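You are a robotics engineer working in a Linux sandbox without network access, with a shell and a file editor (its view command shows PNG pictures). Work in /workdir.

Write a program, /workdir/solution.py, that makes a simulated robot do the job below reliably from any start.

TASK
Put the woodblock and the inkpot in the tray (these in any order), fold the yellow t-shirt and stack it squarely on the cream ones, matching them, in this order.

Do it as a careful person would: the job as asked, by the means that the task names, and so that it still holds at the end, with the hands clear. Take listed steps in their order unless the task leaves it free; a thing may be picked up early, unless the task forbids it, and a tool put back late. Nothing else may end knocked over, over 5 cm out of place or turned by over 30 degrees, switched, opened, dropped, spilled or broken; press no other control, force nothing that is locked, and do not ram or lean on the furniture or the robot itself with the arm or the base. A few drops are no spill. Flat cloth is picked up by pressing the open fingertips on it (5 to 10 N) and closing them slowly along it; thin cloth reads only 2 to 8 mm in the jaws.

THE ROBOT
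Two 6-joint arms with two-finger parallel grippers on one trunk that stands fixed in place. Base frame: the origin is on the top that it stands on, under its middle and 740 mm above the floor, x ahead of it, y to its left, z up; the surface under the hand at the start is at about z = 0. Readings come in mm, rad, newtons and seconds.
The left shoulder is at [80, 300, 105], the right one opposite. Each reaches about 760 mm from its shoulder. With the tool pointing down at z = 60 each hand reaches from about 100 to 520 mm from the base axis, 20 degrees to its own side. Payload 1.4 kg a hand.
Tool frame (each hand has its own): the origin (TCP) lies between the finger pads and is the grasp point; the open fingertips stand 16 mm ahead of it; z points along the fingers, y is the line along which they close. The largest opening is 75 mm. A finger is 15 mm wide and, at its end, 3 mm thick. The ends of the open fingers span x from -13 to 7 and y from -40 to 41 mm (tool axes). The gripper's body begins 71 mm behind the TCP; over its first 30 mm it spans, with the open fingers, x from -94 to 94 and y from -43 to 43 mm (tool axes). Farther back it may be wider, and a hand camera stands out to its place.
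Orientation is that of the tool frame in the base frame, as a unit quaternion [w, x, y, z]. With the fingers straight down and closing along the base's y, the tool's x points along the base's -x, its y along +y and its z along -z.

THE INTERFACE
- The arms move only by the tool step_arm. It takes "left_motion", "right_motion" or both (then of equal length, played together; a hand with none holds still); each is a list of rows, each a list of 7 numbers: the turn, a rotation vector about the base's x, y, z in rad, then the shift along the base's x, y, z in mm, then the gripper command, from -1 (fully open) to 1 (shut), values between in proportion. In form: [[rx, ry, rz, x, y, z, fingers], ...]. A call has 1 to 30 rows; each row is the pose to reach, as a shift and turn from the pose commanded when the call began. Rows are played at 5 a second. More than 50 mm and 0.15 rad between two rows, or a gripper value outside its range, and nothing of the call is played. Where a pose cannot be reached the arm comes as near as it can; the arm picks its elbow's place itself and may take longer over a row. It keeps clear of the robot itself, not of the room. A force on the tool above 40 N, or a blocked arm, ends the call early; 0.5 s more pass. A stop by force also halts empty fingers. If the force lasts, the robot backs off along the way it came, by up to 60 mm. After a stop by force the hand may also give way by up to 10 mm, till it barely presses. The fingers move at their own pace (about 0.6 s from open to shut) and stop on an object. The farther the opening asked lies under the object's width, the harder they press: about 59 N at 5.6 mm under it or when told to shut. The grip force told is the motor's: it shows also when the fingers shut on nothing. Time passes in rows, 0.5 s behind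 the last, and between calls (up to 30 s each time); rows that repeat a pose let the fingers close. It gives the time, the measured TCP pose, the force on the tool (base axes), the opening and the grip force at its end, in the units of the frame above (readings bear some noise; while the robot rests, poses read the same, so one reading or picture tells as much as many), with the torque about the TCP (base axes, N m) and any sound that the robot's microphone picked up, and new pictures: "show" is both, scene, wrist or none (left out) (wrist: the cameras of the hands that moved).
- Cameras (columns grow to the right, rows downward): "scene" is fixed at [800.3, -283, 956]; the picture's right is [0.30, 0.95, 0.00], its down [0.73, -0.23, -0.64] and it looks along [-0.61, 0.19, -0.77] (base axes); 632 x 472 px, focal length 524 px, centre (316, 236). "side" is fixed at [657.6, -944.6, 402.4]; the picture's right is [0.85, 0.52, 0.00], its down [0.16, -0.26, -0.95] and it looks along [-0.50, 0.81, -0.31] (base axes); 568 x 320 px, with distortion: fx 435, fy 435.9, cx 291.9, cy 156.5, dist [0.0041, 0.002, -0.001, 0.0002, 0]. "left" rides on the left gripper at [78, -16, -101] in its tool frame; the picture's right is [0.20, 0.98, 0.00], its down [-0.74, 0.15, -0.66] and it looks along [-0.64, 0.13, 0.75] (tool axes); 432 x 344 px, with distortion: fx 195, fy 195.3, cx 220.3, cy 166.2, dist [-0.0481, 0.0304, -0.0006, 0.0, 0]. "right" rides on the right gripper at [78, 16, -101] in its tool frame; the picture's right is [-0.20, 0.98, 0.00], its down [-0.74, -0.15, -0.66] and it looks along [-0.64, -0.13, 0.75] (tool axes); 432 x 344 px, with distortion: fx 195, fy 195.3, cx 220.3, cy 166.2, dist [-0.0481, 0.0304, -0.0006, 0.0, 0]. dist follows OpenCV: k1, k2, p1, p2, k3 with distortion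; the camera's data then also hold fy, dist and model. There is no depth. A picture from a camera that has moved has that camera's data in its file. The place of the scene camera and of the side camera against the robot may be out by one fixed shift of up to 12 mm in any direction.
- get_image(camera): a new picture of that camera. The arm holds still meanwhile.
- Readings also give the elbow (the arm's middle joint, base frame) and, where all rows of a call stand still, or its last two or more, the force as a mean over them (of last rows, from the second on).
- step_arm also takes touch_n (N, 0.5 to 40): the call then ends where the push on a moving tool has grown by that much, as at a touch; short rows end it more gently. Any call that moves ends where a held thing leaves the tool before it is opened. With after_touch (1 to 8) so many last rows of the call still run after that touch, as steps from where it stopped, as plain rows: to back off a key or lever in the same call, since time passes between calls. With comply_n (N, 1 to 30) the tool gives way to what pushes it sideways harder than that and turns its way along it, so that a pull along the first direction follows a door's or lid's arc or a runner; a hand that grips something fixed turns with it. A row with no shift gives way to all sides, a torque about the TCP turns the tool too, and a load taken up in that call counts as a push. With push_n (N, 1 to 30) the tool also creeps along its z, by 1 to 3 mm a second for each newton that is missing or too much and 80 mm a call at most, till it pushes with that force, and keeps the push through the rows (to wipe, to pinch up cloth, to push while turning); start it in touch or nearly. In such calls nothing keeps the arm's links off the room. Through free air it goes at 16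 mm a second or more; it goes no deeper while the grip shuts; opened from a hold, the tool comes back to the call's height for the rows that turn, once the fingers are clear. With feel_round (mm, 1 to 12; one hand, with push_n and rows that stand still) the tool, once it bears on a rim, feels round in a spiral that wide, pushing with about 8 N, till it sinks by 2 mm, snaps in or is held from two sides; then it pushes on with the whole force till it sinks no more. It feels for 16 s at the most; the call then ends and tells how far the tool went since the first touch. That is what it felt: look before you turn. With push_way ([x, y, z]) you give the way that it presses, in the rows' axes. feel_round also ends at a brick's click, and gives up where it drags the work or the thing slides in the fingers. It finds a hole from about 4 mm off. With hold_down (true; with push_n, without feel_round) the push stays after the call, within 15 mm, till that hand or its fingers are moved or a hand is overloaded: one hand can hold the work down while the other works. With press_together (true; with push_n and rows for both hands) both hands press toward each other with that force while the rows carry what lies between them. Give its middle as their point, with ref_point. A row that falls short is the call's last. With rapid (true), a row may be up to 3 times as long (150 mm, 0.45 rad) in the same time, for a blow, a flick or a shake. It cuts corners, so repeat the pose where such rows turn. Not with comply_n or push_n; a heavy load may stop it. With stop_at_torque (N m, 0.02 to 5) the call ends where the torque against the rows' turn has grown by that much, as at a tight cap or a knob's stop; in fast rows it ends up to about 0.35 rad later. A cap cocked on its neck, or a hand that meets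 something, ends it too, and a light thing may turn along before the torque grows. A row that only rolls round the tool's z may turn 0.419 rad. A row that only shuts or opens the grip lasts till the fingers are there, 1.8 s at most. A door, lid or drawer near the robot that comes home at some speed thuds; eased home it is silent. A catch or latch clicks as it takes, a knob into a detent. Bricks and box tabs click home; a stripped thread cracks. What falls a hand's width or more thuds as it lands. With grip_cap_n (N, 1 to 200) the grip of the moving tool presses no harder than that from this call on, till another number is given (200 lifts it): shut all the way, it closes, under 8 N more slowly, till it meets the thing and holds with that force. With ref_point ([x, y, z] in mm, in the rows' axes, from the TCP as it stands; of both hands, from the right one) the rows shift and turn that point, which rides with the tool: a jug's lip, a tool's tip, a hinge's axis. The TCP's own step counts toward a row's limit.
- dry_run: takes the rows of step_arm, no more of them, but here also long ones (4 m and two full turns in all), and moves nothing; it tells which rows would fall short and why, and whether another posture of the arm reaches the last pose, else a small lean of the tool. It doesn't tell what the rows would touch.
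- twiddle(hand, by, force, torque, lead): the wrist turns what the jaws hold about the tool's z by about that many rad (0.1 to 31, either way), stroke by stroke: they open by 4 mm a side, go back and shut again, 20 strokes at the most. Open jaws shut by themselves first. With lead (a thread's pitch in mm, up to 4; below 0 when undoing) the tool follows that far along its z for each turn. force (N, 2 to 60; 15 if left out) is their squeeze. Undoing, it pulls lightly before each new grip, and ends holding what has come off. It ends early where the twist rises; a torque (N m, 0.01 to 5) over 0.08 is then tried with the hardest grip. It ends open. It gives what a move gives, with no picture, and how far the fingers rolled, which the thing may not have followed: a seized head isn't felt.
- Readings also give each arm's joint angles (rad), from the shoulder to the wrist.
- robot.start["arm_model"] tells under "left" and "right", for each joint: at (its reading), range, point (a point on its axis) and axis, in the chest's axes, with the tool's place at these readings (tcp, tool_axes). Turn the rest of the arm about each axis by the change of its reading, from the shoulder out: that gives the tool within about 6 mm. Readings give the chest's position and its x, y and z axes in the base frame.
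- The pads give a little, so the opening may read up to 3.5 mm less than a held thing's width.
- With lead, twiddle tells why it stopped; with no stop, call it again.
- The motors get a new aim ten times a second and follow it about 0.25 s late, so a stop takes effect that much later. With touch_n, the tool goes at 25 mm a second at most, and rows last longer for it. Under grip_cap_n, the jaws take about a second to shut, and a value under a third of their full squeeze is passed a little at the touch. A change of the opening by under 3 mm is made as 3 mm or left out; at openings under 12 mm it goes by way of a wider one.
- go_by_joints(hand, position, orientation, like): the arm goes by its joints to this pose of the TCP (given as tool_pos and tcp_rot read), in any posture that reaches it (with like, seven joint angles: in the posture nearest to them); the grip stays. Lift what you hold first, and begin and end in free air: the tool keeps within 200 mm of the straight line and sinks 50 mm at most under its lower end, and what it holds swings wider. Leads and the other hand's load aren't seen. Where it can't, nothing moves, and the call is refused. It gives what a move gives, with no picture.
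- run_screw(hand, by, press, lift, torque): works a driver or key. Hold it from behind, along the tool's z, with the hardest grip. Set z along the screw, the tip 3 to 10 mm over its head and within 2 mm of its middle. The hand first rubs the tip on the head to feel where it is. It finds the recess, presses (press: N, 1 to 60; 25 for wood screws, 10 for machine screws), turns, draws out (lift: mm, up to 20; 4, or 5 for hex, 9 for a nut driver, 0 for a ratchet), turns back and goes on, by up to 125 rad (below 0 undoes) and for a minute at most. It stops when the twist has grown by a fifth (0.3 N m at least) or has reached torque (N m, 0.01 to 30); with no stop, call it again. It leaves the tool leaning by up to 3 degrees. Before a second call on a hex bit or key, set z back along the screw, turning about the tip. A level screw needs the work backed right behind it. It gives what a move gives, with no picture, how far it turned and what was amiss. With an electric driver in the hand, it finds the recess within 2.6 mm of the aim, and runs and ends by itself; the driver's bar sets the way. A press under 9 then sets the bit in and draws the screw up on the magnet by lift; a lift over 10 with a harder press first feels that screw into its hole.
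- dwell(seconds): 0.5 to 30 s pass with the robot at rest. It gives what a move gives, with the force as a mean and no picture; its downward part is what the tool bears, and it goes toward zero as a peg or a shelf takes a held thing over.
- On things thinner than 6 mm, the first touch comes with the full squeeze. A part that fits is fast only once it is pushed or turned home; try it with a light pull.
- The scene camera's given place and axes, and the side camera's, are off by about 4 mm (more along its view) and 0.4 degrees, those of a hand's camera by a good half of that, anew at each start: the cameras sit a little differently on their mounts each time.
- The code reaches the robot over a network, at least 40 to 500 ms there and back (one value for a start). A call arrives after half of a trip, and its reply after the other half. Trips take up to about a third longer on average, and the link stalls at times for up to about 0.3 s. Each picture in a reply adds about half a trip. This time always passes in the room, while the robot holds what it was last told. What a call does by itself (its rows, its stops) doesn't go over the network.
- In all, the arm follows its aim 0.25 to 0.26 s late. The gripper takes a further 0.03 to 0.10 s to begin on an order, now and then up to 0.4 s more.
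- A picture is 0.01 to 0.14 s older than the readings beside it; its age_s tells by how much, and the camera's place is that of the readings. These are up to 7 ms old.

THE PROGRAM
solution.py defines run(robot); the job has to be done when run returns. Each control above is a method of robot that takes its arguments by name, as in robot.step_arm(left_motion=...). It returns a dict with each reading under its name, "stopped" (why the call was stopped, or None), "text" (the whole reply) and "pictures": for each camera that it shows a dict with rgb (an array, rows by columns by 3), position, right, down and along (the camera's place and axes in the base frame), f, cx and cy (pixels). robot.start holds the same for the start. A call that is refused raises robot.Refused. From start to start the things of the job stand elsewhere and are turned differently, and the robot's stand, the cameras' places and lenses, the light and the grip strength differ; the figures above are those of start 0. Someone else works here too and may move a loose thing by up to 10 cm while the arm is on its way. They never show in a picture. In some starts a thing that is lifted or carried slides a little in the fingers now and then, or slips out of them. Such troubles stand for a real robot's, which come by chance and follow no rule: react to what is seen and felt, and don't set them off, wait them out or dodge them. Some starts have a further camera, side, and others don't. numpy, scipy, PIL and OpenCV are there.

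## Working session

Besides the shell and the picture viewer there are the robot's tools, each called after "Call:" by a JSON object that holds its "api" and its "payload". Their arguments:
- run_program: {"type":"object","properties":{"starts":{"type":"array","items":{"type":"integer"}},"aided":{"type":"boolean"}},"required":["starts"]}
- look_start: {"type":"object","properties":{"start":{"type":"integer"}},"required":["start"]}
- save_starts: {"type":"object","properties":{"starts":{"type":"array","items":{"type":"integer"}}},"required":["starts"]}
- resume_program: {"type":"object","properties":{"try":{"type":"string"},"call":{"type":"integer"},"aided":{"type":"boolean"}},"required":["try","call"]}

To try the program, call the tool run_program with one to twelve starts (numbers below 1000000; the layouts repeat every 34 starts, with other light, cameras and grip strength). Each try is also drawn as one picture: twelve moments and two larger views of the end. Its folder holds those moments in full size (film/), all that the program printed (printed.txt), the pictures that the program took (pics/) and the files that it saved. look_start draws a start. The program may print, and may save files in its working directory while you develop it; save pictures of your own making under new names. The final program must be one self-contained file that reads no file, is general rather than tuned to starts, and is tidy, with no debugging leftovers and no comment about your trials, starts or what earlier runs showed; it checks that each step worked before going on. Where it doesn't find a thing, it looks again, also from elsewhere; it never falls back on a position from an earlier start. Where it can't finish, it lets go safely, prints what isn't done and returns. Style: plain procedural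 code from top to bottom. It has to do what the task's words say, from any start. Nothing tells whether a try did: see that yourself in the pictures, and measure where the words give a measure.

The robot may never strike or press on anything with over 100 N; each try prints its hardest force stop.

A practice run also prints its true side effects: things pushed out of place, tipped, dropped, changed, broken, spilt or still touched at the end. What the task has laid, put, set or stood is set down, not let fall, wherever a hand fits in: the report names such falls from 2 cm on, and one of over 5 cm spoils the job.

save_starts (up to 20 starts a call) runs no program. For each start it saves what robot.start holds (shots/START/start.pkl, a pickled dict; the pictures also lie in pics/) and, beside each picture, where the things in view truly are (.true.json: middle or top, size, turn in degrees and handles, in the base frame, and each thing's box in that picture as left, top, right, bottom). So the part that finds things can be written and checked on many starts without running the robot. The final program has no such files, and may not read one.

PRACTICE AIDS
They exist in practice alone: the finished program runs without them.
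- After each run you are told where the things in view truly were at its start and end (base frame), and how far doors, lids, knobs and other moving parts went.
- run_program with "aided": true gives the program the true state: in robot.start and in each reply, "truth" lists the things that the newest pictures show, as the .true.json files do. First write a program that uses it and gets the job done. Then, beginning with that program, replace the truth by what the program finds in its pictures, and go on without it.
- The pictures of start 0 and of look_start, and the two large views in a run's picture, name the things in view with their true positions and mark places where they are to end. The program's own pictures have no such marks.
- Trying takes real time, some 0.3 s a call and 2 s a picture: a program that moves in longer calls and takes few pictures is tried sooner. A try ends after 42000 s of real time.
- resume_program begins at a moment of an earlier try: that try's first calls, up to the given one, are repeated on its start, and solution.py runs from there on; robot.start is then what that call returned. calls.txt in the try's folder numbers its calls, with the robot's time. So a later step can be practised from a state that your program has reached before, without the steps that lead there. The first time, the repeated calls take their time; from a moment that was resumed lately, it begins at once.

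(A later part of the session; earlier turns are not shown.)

```bash
cd /workdir; ls; ls dev src; cat dev/build.sh; wc -l src/*.py
```

```text
dev
pics
runs
shots
solution.py
src
start0
truths.txt
dev:
b.sh
b_eyes006.py
bench.txt
bs.py
build.sh
chk.sh
cloth.py
ctx.py
fake.py
fin.py
gaps.py
jit.py
kin.py
lab.py
lib0.py
lib1.py
lint.py
mont.py
moved.py
notes.py
p1.py
p13.py
p14.py
p16.py
p17.py
p19.py
p2.py
p_probe006.py
pair.sh
piles.py
probe006.py
r.sh
replay.py
sheet.py
sim.py
spy.py
src008
src010
src011
src012
src014
src015
src016
src017
src020
strip.py
sub.py
t1.py
t10.py
t11.py
t12.py
t13.py
t14.py
t15.py
t16.py
t17.py
t18.py
t19.py
t2.py
t20.py
t21.py
t22.py
t23.py
t24.py
t25.py
t26.py
t27.py
t28.py
t29.py
t3.py
t30.py
t31.py
t32.py
t33.py
t34.py
t35.py
t36.py
t37.py
t38.py
t39.py
t4.py
t5.py
t6.py
t7.py
t8.py
t9.py
two.sh
util.py
var.py
var_sight.py
wall.py
wr.py

src:
a_arms.py
b_eyes.py
c_hands.py
d_things.py
e_shirt.py
f_run.py
#!/bin/bash
# build.sh [extra parts]: solution.py = src + extras; without extras the '# dev' lines are left out
cd /workdir; if [ $# = 0 ]; then cat src/[a-f]_*.py | grep -v '  # dev$' > solution.py; else cat src/[a-f]_*.py "$@" > solution.py; fi; wc -l solution.py
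  308 src/a_arms.py
  259 src/b_eyes.py
  157 src/c_hands.py
  100 src/d_things.py
  233 src/e_shirt.py
  139 src/f_run.py
 1196 total
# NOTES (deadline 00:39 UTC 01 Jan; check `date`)
## Simulator cost
- run_program: 12 starts run in PARALLEL, ~50 real s per sim s (30 alone); cloth at rest ~6. push_n pinches are very slow (4-13 sim s). Reply is ~1000 tokens/start + prints -> print little, log to log.pkl.
- A row out of reach ends the call with stopped=None (text has 'out of reach'); own IK in dev/kin.py matches readings.
- "arm would meet the robot's body" when right TCP is within ~150 mm of its base (60,-300).
## Layouts (34, shots/N has start.pkl + truth; truths.txt)
- heap has the same shape in all layouts (shift + yaw 142..177 of centre->neck). Heap frame u->neck: sleeve C corner (78,-98), other C corner (118,-27), sleeve D corner (-94,79); truth own C (72,-84), D (-72,61).
- table front edge x=480..580, right edge y=-770..-420; board right edge y=-162..+255 (mostly ~-110), pile y=-27..376, collar of the pile toward the robot. Arm plate x<100,y -400..-200.
- left arm pinch reach r<=640 from (60,300) (tilt<=35-40, camera low), tool-down reach 468.
## Shirt: two-layer tube, body ~325 wide x ~440, sleeves droop, span ~500, fern on front. Target 189x229.
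- run 004: right drags C to the left arm, left pinches C, right pinches D, lift+stretch (span 450-490), drag toward robot -> nearly flat, FRONT UP, collar (100 mm) flopped under, sleeve C often twisted. Hanging, front faces +x.
## Files: dev/kin.py (ik/fk), dev/lib1.py (motion lib), dev/util.py (proj, topview, log, pics), dev/mont.py, dev/fake.py
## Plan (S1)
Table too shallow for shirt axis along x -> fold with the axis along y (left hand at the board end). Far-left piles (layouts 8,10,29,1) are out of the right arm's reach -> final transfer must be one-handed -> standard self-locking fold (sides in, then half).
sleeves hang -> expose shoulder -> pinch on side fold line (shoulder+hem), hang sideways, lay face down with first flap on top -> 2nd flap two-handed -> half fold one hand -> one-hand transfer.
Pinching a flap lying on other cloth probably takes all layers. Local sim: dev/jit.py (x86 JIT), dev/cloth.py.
## Context 2: use 23:42 UTC 31 Dec as the hard deadline.
P8 (primary): A drag C, B sleeve hang+lay, mid-pinch half fold (2 hands, lay away from robot, chest up), pinch on side fold line (collar end + fold end), Z-lay on the pile.
```

```bash
cd /workdir; cat src/a_arms.py src/b_eyes.py
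```

```text
"""Puts the inkpot and the woodblock in the tray, then folds the yellow t-shirt onto the cream ones.

The heap is dragged out by a sleeve until its shoulders show. Hung from these, the shirt is laid on the pile in half;
hung again from one side, it is laid down with both sides tucked under, so that its collar shows on top.

Lengths are in mm and angles in degrees, in the base frame. A frame is (x, y, heading).
"""
from itertools import product

import cv2
import numpy as np
from scipy.spatial.transform import Rotation

HANDS = ("left", "right")
OTHER = {"left": "right", "right": "left"}
BASE = {"left": np.array([60.0, 300.0, 0.0]), "right": np.array([60.0, -300.0, 0.0])}
DOWN = np.diag([-1.0, 1.0, -1.0])
TIP = 16.0
# The arm's links, the bend that is built into its elbow (rad), and the ranges of its joints (rad).
UPPER_ARM, FOREARM, WRIST, KNEE = 264.0, 252.3, 74.1, 0.24
WRIST_TO_TIP = np.array([44.0, 0.0, 166.3 + TIP])
LIMITS = np.array([[-2.58, 2.58], [-1.536, 2.059], [0.035, 3.054],
                   [-1.536, 1.536], [-1.536, 1.536], [-2.059, 2.059]])
# Balls that cover a hand (tool axes, from the fingertips) and their radii; the arm's balls follow.
HAND_BALLS = np.array([[-3, 0, -18], [-24, 0, -56], [-20, -30, -98], [-20, 30, -98], [-68, -30, -98],
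                       [-68, 30, -98], [-44, 0, -145], [-44, 0, -185], [80, 0, -120], [25, 0, -137]], float)
RADII = np.array([18, 34, 30, 30, 30, 30, 36, 42, 22, 16, 56, 44, 36, 36, 58, 66, 36, 36, 46], float)
LEANS, SWAYS = np.arange(-45.0, 106.0, 5.0), np.arange(-75.0, 76.0, 5.0)

# The newest readings and pictures, and what is known of the cameras and the tray.
now = {}


class Trouble(Exception):
    """A step has failed in a way that trying again has not mended."""


# ---------------------------------------------------------------- geometry

def wrap(angle):
    """The same angle between -180 and 180."""
    return (angle + 180.0) % 360.0 - 180.0


def unit(heading):
    """The unit vector along a heading."""
    return np.array([np.cos(np.radians(heading)), np.sin(np.radians(heading))])


def heading_of(vector):
    """The heading of a vector, seen from above."""
    return np.degrees(np.arctan2(vector[1], vector[0]))


def placed(frame, along, across):
    """The point so far along a frame's axis and so far to its left."""
    return np.asarray(frame[:2]) + along * unit(frame[2]) + across * unit(frame[2] + 90)


def in_frame(frame, points):
    """How far along a frame's axis and how far to its left points lie."""
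    return (np.asarray(points)[..., :2] - frame[:2]) @ np.array([unit(frame[2]), unit(frame[2] + 90)]).T


def at_height(points, z):
    """Points on the table, raised to z."""
    points = np.asarray(points, float)
    return np.concatenate([points, np.broadcast_to(z, points.shape[:-1])[..., None]], -1)


def radial(hand, point):
    """The heading from an arm's base to a point."""
    return heading_of(np.asarray(point[:2]) - BASE[hand][:2])


def attitude(yaw, lean, sway):
    """Tool axes. The fingers close along yaw + 90, lean toward yaw and sway toward yaw + 90."""
    lean, sway = np.broadcast_arrays(np.radians(lean), np.radians(sway))
    tilt = Rotation.from_rotvec(np.stack([sway, -lean, 0 * lean], -1).reshape(-1, 3)).as_matrix()
    turn = Rotation.from_rotvec([0, 0, np.radians(yaw)]).as_matrix()
    return (turn @ tilt @ DOWN).reshape(lean.shape + (3, 3))


# ---------------------------------------------------------------- the arms

def tool_axes(hand):
    """The tool's axes as columns."""
    return Rotation.from_quat(np.roll(now[hand + "_tcp_rot"], -1)).as_matrix()


def tip_of(hand):
    """The point between the fingertips."""
    return np.array(now[hand + "_tool_pos"]) + TIP * tool_axes(hand)[:, 2]


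def attitude_of(hand):
    """Yaw, lean and sway of a hand as it stands."""
    axes = tool_axes(hand)
    pivot = np.cross([0, 0, -1], axes[:, 2])
    tilt = pivot * np.arccos(np.clip(-axes[2, 2], -1, 1)) / max(np.linalg.norm(pivot), 1e-9)
    yaw = heading_of(-Rotation.from_rotvec(-tilt).apply(axes[:, 0]))
    yaw = radial(hand, tip_of(hand)) + wrap(yaw - radial(hand, tip_of(hand)))
    return yaw, -np.degrees(tilt[:2] @ unit(yaw + 90)), np.degrees(tilt[:2] @ unit(yaw))


def arm_shape(hand, tip, axes):
    """For fingertips at tip with any number of attitudes: the strain of each, and the arm's balls."""
    wrist = tip - axes @ WRIST_TO_TIP - BASE[hand]
    slew, radius = np.arctan2(wrist[..., 1], wrist[..., 0]), np.hypot(wrist[..., 0], wrist[..., 1])
    c, s = np.cos(slew)[..., None], np.sin(slew)[..., None]
    ahead, aside = c * axes[..., 0, :] + s * axes[..., 1, :], c * axes[..., 1, :] - s * axes[..., 0, :]
    pitch = np.arctan2(ahead[..., 2], axes[..., 2, 2])
    pitch = pitch + 2 * np.pi * (pitch < -1)
    r = radius - 20 - WRIST * np.sin(pitch)
    z = wrist[..., 2] - 105 - WRIST * np.cos(pitch)
    span = np.hypot(r, z)
    bend = np.arccos(np.clip((span ** 2 - UPPER_ARM ** 2 - FOREARM ** 2) / (2 * UPPER_ARM * FOREARM), -1, 1))
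    lift = np.arctan2(r, z) - np.arctan2(FOREARM * np.sin(bend), UPPER_ARM + FOREARM * np.cos(bend))
    joints = np.stack([slew, lift, bend + KNEE, pitch - lift - bend - KNEE,
                       np.arcsin(np.clip(-aside[..., 2], -1, 1)), np.arctan2(aside[..., 0], aside[..., 1])], -1)
    margin = np.minimum(joints - LIMITS[:, 0], LIMITS[:, 1] - joints).min(-1)

    elbow = UPPER_ARM * np.stack([np.sin(lift), np.cos(lift)], -1)
    knee = elbow - 55 * np.stack([np.cos(lift + bend + KNEE), -np.sin(lift + bend + KNEE)], -1)
    end = np.stack([r, z], -1)
    motor = end + np.stack([np.sin(pitch), np.cos(pitch)], -1) @ [[WRIST, 64], [-64, WRIST]]
    links = np.stack([motor, end, (2 * end + knee) / 3, (end + 2 * knee) / 3, knee,
                      elbow, elbow * 0.68, elbow * 0.36, elbow * 0], -2) + [20, 105]
    links = np.stack([c * links[..., 0], s * links[..., 0], links[..., 1]], -1) + BASE[hand]
    balls = np.concatenate([tip + np.einsum("...ij,kj->...ki", axes, HAND_BALLS), links], -2)

    own = gap(balls[..., :10, :], RADII[:10], balls[..., -3:, :], RADII[-3:])
    pole = (np.hypot(balls[..., 0], balls[..., 1]) - RADII).min(-1) - 45
    floor = (balls[..., 2:, 2] - RADII[2:]).min(-1) - 45
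    strain = (barrier(margin, 0.16, 0.03) + barrier(UPPER_ARM + FOREARM - span, 32, 6) + barrier(own, 45, 20)
              + barrier(pole, 20, 0) + barrier(floor, 15, -25) + barrier(radius, 100, 30))
    return strain, balls


def barrier(value, easy, hard):
    """A cost that is 0 from easy on, 1 at hard, and grows steeply beyond."""
    excess = np.maximum((easy - value) / (easy - hard), 0)
    return excess ** 2 + 10 * np.maximum(excess - 1, 0)


def gap(balls, radii, others, other_radii):
    """The least distance between two sets of balls."""
    square = ((balls ** 2).sum(-1)[..., None] + (others ** 2).sum(-1)[..., None, :]
              - 2 * balls @ np.swapaxes(others, -1, -2))
    return (np.sqrt(np.maximum(square, 0)) - radii[:, None] - other_radii).min((-1, -2))


def crowding(balls, others, room=0):
    """The cost of two arms being near each other."""
    return barrier(gap(balls, RADII, others, RADII) - room, 45, 12)


def balls_of(hand):
    """The balls of an arm as it stands."""
    return arm_shape(hand, tip_of(hand), tool_axes(hand))[1]


def grip_options(hand, point, yaws, wish=0):
    """Level attitudes at a point for these (yaw, cost), the easiest first: (cost, yaw, lean, balls)."""
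    leans = np.arange(-30.0, 46.0, 5.0)
    options = []
    for yaw, cost in yaws:
        costs = cost + ((leans - wish) / 50) ** 2 + ((yaw - radial(hand, point)) / 150) ** 2
        for rise in (35, 0):
            strain, balls = arm_shape(hand, np.add(point, [0, 0, rise]), attitude(yaw, leans, 0))
            costs = costs + strain
        options += zip(costs, [yaw] * len(leans), leans, balls)
    return sorted(options, key=lambda option: option[0])[:80]


def yaws_for(hand, point, closing, slack):
    """The yaws that close the fingers along this heading, or within slack of it, each with its cost."""
    return [(radial(hand, point) + wrap(closing - 90 + half_turn + off - radial(hand, point)), (off / 25) ** 2)
            for half_turn in (0, 180) for off in np.arange(-slack, slack + 1, 5)]


def best_grips(options):
    """Of each hand's options, those that are easiest together: their cost, the yaws and the leans."""
    lists = list(options.values())
    total = np.array([option[0] for option in lists[0]])
    if len(lists) == 2:
        first, second = (np.array([option[3] for option in each]) for each in lists)
        total = total[:, None] + [option[0] for option in lists[1]] + crowding(first[:, None], second)
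    picks = {hand: options[hand][k] for hand, k in zip(options, np.unravel_index(total.argmin(), total.shape))}
    return total.min(), {hand: picks[hand][1] for hand in picks}, {hand: picks[hand][2] for hand in picks}


def easiest_leans(costs, first):
    """The smooth sequence of (lean, sway) from first on that has the least sum of the rows' costs."""
    total = costs[0] + ((LEANS[:, None] - first[0]) ** 2 + (SWAYS - first[1]) ** 2) / 150
    total[(abs(LEANS[:, None] - first[0]) > 18) | (abs(SWAYS - first[1]) > 18)] += 1e4
    steps = np.arange(-3, 4)
    effort = (steps[:, None] ** 2 + steps ** 2).ravel() / 12
    choices = []
    for cost in costs[1:]:
        near = np.lib.stride_tricks.sliding_window_view(np.pad(total, 3, constant_values=1e9), (7, 7))
        near = near.reshape(total.shape + (49,)) + effort
        choices.append(near.argmin(-1))
        total = near.min(-1) + cost
    cells = [np.unravel_index(total.argmin(), total.shape)]
    for choice in reversed(choices):
        i, j = cells[-1]
        cells.append((i + choice[i, j] // 7 - 3, j + choice[i, j] % 7 - 3))
    return cells[::-1]


def sample_ways(ways, speed):
    """Rows (x, y, z, yaw, opening) through the waypoints, equally many for each hand."""
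    rows = {hand: [np.array([*tip_of(hand), attitude_of(hand)[0], now["opening"][hand]])] for hand in ways}
    for k in range(max(len(way) for way in ways.values())):
        goals = {}
        for hand, way in ways.items():
            goals[hand] = rows[hand][-1].copy()
            given = way[min(k, len(way) - 1)]
            goals[hand][:len(given)] = given
        count = max(max(np.linalg.norm(goals[hand][:3] - rows[hand][-1][:3]) / (speed / 5),
                        abs(goals[hand][3] - rows[hand][-1][3]) / 15, 1) for hand in ways)
        for hand in ways:
            rows[hand] += list(np.linspace(rows[hand][-1], goals[hand], int(np.ceil(count - 0.2)) + 1)[1:])
    return {hand: np.array(rows[hand][1:]) for hand in ways}


def plan(ways, speed, leans, room):
    """Rows (tip, axes, opening) for each hand, leant so as to reach and to keep clear of the other arm."""
    rows = sample_ways(ways, speed)
    spare = max([np.ceil(max(abs(attitude_of(hand)[1] - lean), abs(attitude_of(hand)[2])) / 15) - len(rows[hand])
                 for hand, lean in leans.items()] + [0])
    axes, costs, balls, chosen = {}, {}, {}, {}
    for hand in ways:
        rows[hand] = np.vstack([rows[hand][:1]] * int(spare) + [rows[hand]])
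        wish = ((LEANS[:, None] - leans.get(hand, 0)) ** 2 + SWAYS ** 2) / 90 ** 2
        axes[hand] = np.array([attitude(row[3], LEANS[:, None], SWAYS) for row in rows[hand]])
        strains, balls[hand] = zip(*[arm_shape(hand, row[:3], each) for row, each in zip(rows[hand], axes[hand])])
        costs[hand] = np.array(strains) + wish
        if len(ways) == 2 and not any(now["opening"].values()):
            # Fingers that tilt along the line between the hands twist the cloth that they carry.
            line = unit(heading_of(rows["left"][-1] - rows["right"][-1]))
            costs[hand] += (axes[hand][..., :2, 2] @ line / 0.7) ** 2
        if hand in leans:
            costs[hand][-1] += 1e3 * (wish > 1e-6)
    count = len(rows[hand])
    taken = {hand: [balls_of(hand)] * count for hand in HANDS if hand not in ways}
    for hand in list(ways) * len(ways):
        crowd = [crowding(mine, others, room) for mine, others in zip(balls[hand], taken.get(OTHER[hand], []))]
        total = costs[hand] + (np.array(crowd) if crowd else 0)
        chosen[hand] = easiest_leans(total, attitude_of(hand)[1:])
        taken[hand] = [each[cell] for each, cell in zip(balls[hand], chosen[hand])]
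        now.setdefault("strain", {})[hand] = [round(float(each[cell]), 1) for each, cell in zip(total, chosen[hand])]  # dev
    return {hand: [(row[:3], each[cell], row[4]) for row, each, cell in zip(rows[hand], axes[hand], chosen[hand])]
            for hand in ways}


def play(rows, **options):
    """Runs rows (tip, axes, opening) as shifts from where the hands stand."""
    count = len(next(iter(rows.values())))
    for first in range(0, count, 30):
        call = dict(options)
        if first + 30 < count:
            call.pop("show", None)
        for hand in rows:
            start, facing = np.array(now[hand + "_tool_pos"]), tool_axes(hand)
            motion = [[*Rotation.from_matrix(axes @ facing.T).as_rotvec(), *(tip - TIP * axes[:, 2] - start),
                       np.clip(1 - opening / 37.5, -1, 1)] for tip, axes, opening in rows[hand][first:first + 30]]
            call[hand + "_motion"] = np.array(motion).tolist()
            now["opening"][hand] = rows[hand][first:first + 30][-1][2]
        if "push_n" not in call:
            call["rapid"] = True
        now.update({"pictures": {}} | now["robot"].step_arm(**call))
        if now["stopped"] or "out of reach" in now["text"]:
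            return


def soften(rows):
    """The rows, with more put in wherever a turn between two of them would be too long for the arm."""
    last = {hand: (tip_of(hand), tool_axes(hand)) for hand in rows}
    result = {hand: [] for hand in rows}
    for step in zip(*rows.values()):
        turns = {hand: Rotation.from_matrix(row[1] @ last[hand][1].T).as_rotvec() for hand, row in zip(rows, step)}
        parts = 1 + int(max(np.linalg.norm(turn) for turn in turns.values()) / 0.44)
        for hand, (tip, axes, opening) in zip(rows, step):
            for share in np.arange(1, parts + 1) / parts:
                result[hand].append((last[hand][0] + share * (tip - last[hand][0]),
                                     Rotation.from_rotvec(share * turns[hand]).as_matrix() @ last[hand][1], opening))
            last[hand] = (tip, axes)
    return result


def move(ways, speed=350, leans=None, wait=0, **options):
    """Takes the fingertips through waypoints (x, y, z[, yaw[, opening]]), and rests there for wait rows.

    A hand in leans ends level with that lean.
    """
    for room in (0, 20, 40):
        rows = soften(plan(ways, speed, leans or {}, room))
        play({hand: rows[hand] + rows[hand][-1:] * wait for hand in rows}, **options)
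        if "meet the other arm" not in now["text"]:
            return
        # Empty hands part and begin again; with something held, the arms tilt apart and then finish the move.
        if all(now["opening"].values()):
            play({hand: [(tip_of(hand) + [0, 60 * outward, 25], tool_axes(hand), now["opening"][hand])]
                  for hand, outward in zip(HANDS, (1, -1))})
        else:
            ways = {hand: [tip_of(hand)] * 2 + way[-1:] for hand, way in ways.items()}


# ---------------------------------------------------------------- seeing

# Maps show the table from above, on this grid.
CELL = 2.0
CORNER = np.array([0.0, -840.0])
GRID = np.stack(np.meshgrid(np.arange(0, 680, CELL), np.arange(-840, 760, CELL), indexing="ij"), -1)
SQUARE = np.array([[-0.5, -0.5], [0.5, -0.5], [0.5, 0.5], [-0.5, 0.5]])
PILE_TOP, PILE_LENGTH, PILE_WIDTH, BOARD_WIDTH, TRAY_FLOOR = 48.0, 229.0, 189.0, 220.0, 10.0
PILE_OUTLINE = np.array([[-98, -55], [-86, -89], [103, -80], [108, 0], [103, 80], [-86, 89], [-98, 55]], float)
# Each rigid thing's outline in its own frame, and the heights of its foot and its top.
SHAPES = {"tray": (SQUARE * [85, 180], 6.0, 28.0),
          "pile": (PILE_OUTLINE, PILE_TOP, PILE_TOP),
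          "pile's corner": (PILE_OUTLINE, 10.0, PILE_TOP),
          "inkpot": (21 * unit(np.arange(0, 360, 20)).T, 0.0, 40.0),
          "woodblock": (SQUARE * [48, 36], 0.0, 20.0)}
# The shirt's upper edge: how far it lies below the neck's points, at these distances from its middle.
EDGE_ACROSS, EDGE_BELOW = [0, 25, 40, 54, 67, 100, 140], [13, 12, 8, 0, 10, 29, 45]


def project(camera, points):
    """Pixels of points, and their depths."""
    rays = np.asarray(points, float) - camera["position"]
    depth = rays @ camera["along"]
    x, y = (rays @ camera[axis] / np.maximum(depth, 1.0) for axis in ("right", "down"))
    x, y = np.clip(x, -3, 3), np.clip(y, -3, 3)
    if camera.get("dist") is not None:
        k1, k2, p1, p2, k3 = camera["dist"]
        r = np.minimum(x * x + y * y, 3.0)
        scale = 1 + r * (k1 + r * (k2 + r * k3))
        x, y = (x * scale + 2 * p1 * x * y + p2 * (r + 2 * x * x), y * scale + p1 * (r + 2 * y * y) + 2 * p2 * x * y)
    pixels = np.stack([camera["f"] * x + camera["cx"], camera.get("fy", camera["f"]) * y + camera["cy"]], -1)
    return pixels, depth


def from_above(camera, image, z, grid=GRID):
    """An image of the camera's, drawn onto a level grid at height z; 0 where the camera does not look."""
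    pixels, depth = project(camera, at_height(grid, z))
    pixels = np.where(depth[..., None] > 1, pixels, -9).astype(np.float32)
    return cv2.remap(image.astype(np.float32), pixels[..., 0], pixels[..., 1], cv2.INTER_LINEAR)


def read_map(image, points):
    """The values of a map at points on the table."""
    cells = ((np.asarray(points) - CORNER) / CELL).astype(np.float32)
    flat = cells.reshape(-1, 2)
    flat = np.pad(flat, ((0, -len(flat) % 256), (0, 0))).reshape(-1, 256, 2)
    values = cv2.remap(image.astype(np.float32), flat[..., 1], flat[..., 0], cv2.INTER_LINEAR)
    return values.ravel()[:cells.size // 2].reshape(cells.shape[:-1])


def pixels_in(camera, points):
    """The pixels that the hull of these points covers."""
    hull = cv2.convexHull(project(camera, points)[0].astype(np.int32))
    return cv2.fillConvexPoly(np.zeros(camera["rgb"].shape[:2], np.uint8), hull, 1)


def shadow_of(camera, balls, margin):
    """The pixels that these balls of an arm cover."""
    mask = np.zeros(camera["rgb"].shape[:2], np.uint8)
    pixels, depths = project(camera, balls)
    for pixel, depth, radius in zip(pixels, depths, RADII):
        if depth > radius:
            cv2.circle(mask, tuple(pixel.astype(int)), int(camera["f"] * (radius + margin) / depth), 1, -1)
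    return mask > 0


def own_fingers(camera, hand):
    """The pixels of a hand's camera that show the hand itself."""
    half = now[hand + "_grip_width"] / 2
    parts = [[(x, side * (half + y), z) for x, y, z in
              ((6, -1, 1), (6, 5, 1), (-13, -1, 1), (-13, 5, 1), (-80, -1, -80), (-80, 27, -80),
               (-2, -1, -80), (-2, 27, -75), (-2, 25, -62))] for side in (-1, 1)]
    parts.append([(x, y, z) for x in (-4, -90) for y in (-58, 58) for z in (-84, -150)])
    mask = np.max([pixels_in(camera, tip_of(hand) + np.array(part) @ tool_axes(hand).T) for part in parts], 0)
    return cv2.dilate(mask, np.ones((7, 7), np.uint8)) > 0


def hues(camera):
    """A picture's colours as logarithms: red over green, green over blue, and green."""
    red, green, blue = np.moveaxis(np.log(cv2.GaussianBlur(camera["rgb"].astype(np.float32), (0, 0), 0.7) + 4), 2, 0)
    return np.stack([red - green, green - blue, green], -1)


def table_hues(camera):
    """The colour of the bare table in this camera, against which all other colours are judged."""
    samples = from_above(camera, hues(camera), 0.0, GRID[50:235:3, 210:720:3]).reshape(-1, 3)
    return np.median(samples[(abs(samples[:, :2] - [-0.03, 0.12]).max(1) < 0.2) & (samples[:, 2] > 4.3)], 0)


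def look(name):
    """The newest picture of a camera, with its colours, its field (middle, radius) and what the arms leave free."""
    pictures = now["pictures"] if name in now["pictures"] else now["robot"].get_image(camera=name)["pictures"]
    camera = dict(pictures[name])
    camera["position"] = camera["position"] + now["scene shift"] * (name == "scene")
    camera["field"] = (tip_of(name), 330) if name in HANDS else (BASE["left"] + [270, -100, 0], 560)
    camera["warm"], camera["golden"], camera["bright"] = np.moveaxis(hues(camera) - now["table"][name], 2, 0)
    covered = [own_fingers(camera, hand) if hand == name else shadow_of(camera, balls_of(hand), 12) for hand in HANDS]
    camera["free"] = ~(covered[0] | covered[1])
    return camera


def likeness(camera, name):
    """+1 where a picture has this thing's colour, -1 where it has another, 0 where something is in the way."""
    warm, golden, bright = camera["warm"], camera["golden"], camera["bright"]
    margins = {"tray": (-golden - 0.24, -warm - 0.05),
               "pile": ((bright - 0.25) / 2, 0.11 - golden),
               "pile's corner": (2 * (warm - 0.04), 0.16 - golden, golden + 0.16),
               "inkpot": (golden / 2 - warm - 0.12, golden + 0.06, -warm - 0.06),
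               "woodblock": ((warm + golden - 0.18) / 2, warm + 0.08, golden - warm + 0.09),
               "shirt": (golden - 0.37, golden - 1.3 * warm - 0.14)}[name]
    score = np.clip(np.min(margins, 0) / 0.06, -1, 1)
    if name == "woodblock":
        # The board's edge and the pile's side have much the same colour as the block.
        edge = [(*placed(now["tray"], along, across), z)
                for along in (-56, 316) for across, z in ((85, 6), (116, 6), (90, 45))]
        score = np.where(pixels_in(camera, edge), np.minimum(score, 0), score)
    cover = {"tray": "inkpot", "pile": "shirt"}.get(name)
    clear = camera["free"] & (likeness(camera, cover) <= 0) if cover else camera["free"]
    return np.where(clear, score, np.maximum(score, 0) * (name != "pile"))


def fit_shape(camera, score, name, guess, lift):
    """The frame near guess in which a thing's silhouette best covers its colour, and the goodness of that fit."""
    outline, foot, top = SHAPES[name]
    size = np.linalg.norm(outline, axis=1).max()
    cell = size / 70
    steps = np.arange(-130, 131) * cell
    seen = from_above(camera, score, top + lift, guess[:2] + np.stack(np.meshgrid(steps, steps, indexing="ij"), -1))
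    eye = np.asarray(camera["position"])
    shrink = (eye[2] - top - lift) / (eye[2] - foot - lift)

    def masks(frame):
        """The thing's top, and its top with its sides."""
        corners = np.array([placed(frame, *corner) for corner in outline])
        for points in (corners, np.vstack([corners, eye[:2] + shrink * (corners - eye[:2])])):
            cells = np.round(16 * ((points - guess[:2])[:, ::-1] / cell + 130)).astype(np.int32)
            yield cv2.fillConvexPoly(np.zeros(seen.shape, np.uint8), cv2.convexHull(cells), 1, shift=4)

    on_top, on_sides = np.minimum(seen, 0) * 0.7, np.maximum(seen, 0.3 * seen)

    def cover(frame):
        """Its top must have its colour; its sides, which may lie in shade, count for less."""
        return sum(cv2.mean(values, mask)[0] * cv2.countNonZero(mask)
                   for values, mask in zip((on_top, on_sides), masks(frame)))

    turns = {"woodblock": range(0, 180, 30), "tray": (-20, 0, 20), "pile": (-20, 0, 20)}.get(name, [0])
    frames = [np.add(guess, [0, 0, turn]) for turn in turns]
    may_turn = name not in ("inkpot", "pile's corner")
    moves = np.vstack([np.zeros(3), np.eye(3), -np.eye(3)]) * [1, 1, 70 / size * may_turn]
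    for step in np.repeat([8, 4, 2, 1], 5) * cell:
        frames = [max(frame + step * moves, key=cover) for frame in frames]
        frames = sorted(frames, key=cover)[-1 if step < 5 * cell else 0:]
    face, whole = masks(frames[-1])
    ring = cv2.dilate(whole, np.ones((41, 41))) - cv2.dilate(whole, np.ones((11, 11)))
    return frames[-1], cv2.mean(np.maximum(seen, 0), face)[0] - 2 * cv2.mean(np.maximum(seen, 0), ring)[0]


def find(name, camera, field=None, lift=0.0, misses=()):
    """The frame of a rigid thing that this picture shows within a field, or None; misses were tried in vain."""
    outline, _, top = SHAPES[name]
    near, within = field or camera["field"]
    score = likeness(camera, name)
    seen = np.maximum(from_above(camera, score, top + lift), 0)
    width = np.ptp(outline, axis=0).mean() / CELL
    response = cv2.blur(seen, (int(width),) * 2) - cv2.blur(seen, (int(2.5 * width),) * 2)
    response[np.linalg.norm(GRID - near[:2], axis=-1) > within] = 0
    fits = [(None, 0.35 if name == "tray" else 0.55)]
    for _ in range(3):
        peak = np.unravel_index(response.argmax(), response.shape)
        if response[peak] > 0.2:
            frame, goodness = fit_shape(camera, score, name, np.append(GRID[peak], 0), lift)
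            fits.append((frame, goodness - 0.2 * sum(np.linalg.norm(frame[:2] - miss[:2]) < 40 for miss in misses)))
        response[np.linalg.norm(GRID - GRID[peak], axis=-1) < 1.2 * width * CELL] = 0
    now.setdefault("fits", []).append((name, [round(fit[1], 2) for fit in fits[1:]]))  # dev
    return max(fits, key=lambda fit: fit[1])[0]


def pile_beside(hand, pile):
    """The pile's frame as told by its corner next to a hand's fingertips, where the hand's tilt matters least."""
    camera = look(hand)
    circle = at_height(tip_of(hand)[:2] + 70 * unit(np.arange(0, 360, 10)).T, PILE_TOP)
    near = pixels_in(camera, circle) * camera["free"]
    return fit_shape(camera, likeness(camera, "pile's corner") * near, "pile's corner", pile, 0)[0]


def shirt_map(camera, z):
    """The yellow shirt from above: +1 on it (its print too), -1 beside it, 0 where that is not seen."""
    steep = np.linalg.norm(GRID - camera["position"][:2], axis=-1) < 2.2 * (camera["position"][2] - z)
    seen = from_above(camera, likeness(camera, "shirt"), z) * steep
    yellow = cv2.morphologyEx((seen > 0.1).astype(np.uint8), cv2.MORPH_OPEN, np.ones((3, 3)))
    # The shirt is the largest yellow patch, with those that only a finger or an arm parts from it.
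    covered = from_above(camera, ~camera["free"], z) * cv2.dilate(yellow, np.ones((31, 31))) > 0
    labels = cv2.connectedComponents(cv2.dilate(yellow | covered, np.ones((3, 3))))[1] * yellow
    patch = yellow * (labels == np.bincount(labels.ravel(), yellow.ravel()).argmax()) * (yellow.sum() > 150)
    cv2.drawContours(patch, cv2.findContours(patch, cv2.RETR_EXTERNAL, cv2.CHAIN_APPROX_NONE)[0], -1, 1, -1)
    core, near = cv2.erode(patch, np.ones((3, 3))) > 0, cv2.dilate(patch, np.ones((5, 5))) > 0
    return np.where(core, 1, np.where(near, seen, -abs(seen))).astype(np.float32)


def distance_to_edge(shirt):
    """Signed distance to the shirt's edge, positive outside."""
    inside = (shirt > 0).astype(np.uint8)
    outward, inward = (np.minimum(cv2.distanceTransform(mask, cv2.DIST_L2, 5), 99) for mask in (1 - inside, inside))
    return CELL * (outward - inward + inside - 0.5)


def find_collar(shirt, guess, doubt, span, buried):
    """The misfit and the frame of the shirt's upper edge (between the neck's points, down the body) near a guess.

    span is the stretch of that edge to look at; buried is the misfit of a piece that has more cloth beyond it.
    """
    across = np.linspace(*span, 45)
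    line = np.stack([np.interp(abs(across), EDGE_ACROSS, EDGE_BELOW), across], -1)
    weights = np.interp(abs(across), [70, 132], [1, 0.5])
    # The back of the neck may lie lower than it does on a flat shirt.
    leeway = np.interp(abs(across), [20, 50], [0.3, 1])
    distance = distance_to_edge(shirt)

    def misfit(frames):
        """The mean distance from the line in each of these frames to the edge that is seen."""
        along = unit(frames[:, 2]).T[:, None]
        points = frames[:, None, :2] + line[:, :1] * along + line[:, 1:] * along[..., ::-1] * [-1, 1]
        beyond, outside = read_map(shirt, points - 9 * along), read_map(distance, points)
        errors = np.where(abs(beyond) < 0.05, 3, np.minimum(np.maximum(-outside, outside * leeway), 9))
        return np.where(beyond > 0.5, buried, errors) @ weights / weights.sum()

    steps = np.stack(np.meshgrid(*[np.linspace(-1, 1, 25)] * 3), -1).reshape(-1, 3)
    frames = guess + steps * doubt
    for spread in (0.12, 0.02):
        costs = misfit(frames) + 0.6 * (((frames - guess) / doubt) ** 2).sum(1)
        frames = frames[costs.argmin()] + steps[::7] * spread * doubt
    return misfit(frames).min(), frames[misfit(frames).argmin()]


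def edge_along(shirt, start, heading, length):
    """How far from start, going along heading, the shirt is first seen; nan where its edge is hidden."""
    steps = np.arange(0.0, length)
    values = read_map(shirt, start + steps[:, None] * unit(heading))
    first = np.argmax(values > 0.1)
    return steps[first] - 0.5 if first > 4 and values[first - 4] < -0.3 else np.nan


def end_of(shirt, heading, radius, near=None):
    """The middle of the cloth within radius of the shirt's farthest point along heading, or None."""
    points = GRID[shirt > 0]
    if near is not None:
        points = points[np.linalg.norm(points - near[:2], axis=1) < 70]
    if len(points) < 100:
        return None
    tip = points[np.argsort(points @ unit(heading))[-6:]].mean(0)
    return points[np.linalg.norm(points - tip, axis=1) < radius].mean(0)


def inside_edge(shirt, point, inward, inset, doubt):
    """The point so far inside the shirt's edge, on the line through a point near it; that point if no edge is seen."""
    depth = edge_along(shirt, point - (inset + doubt + 5) * unit(inward), inward, 2 * doubt + 5)
    return point if np.isnan(depth) else point + (depth - doubt - 5) * unit(inward)
```

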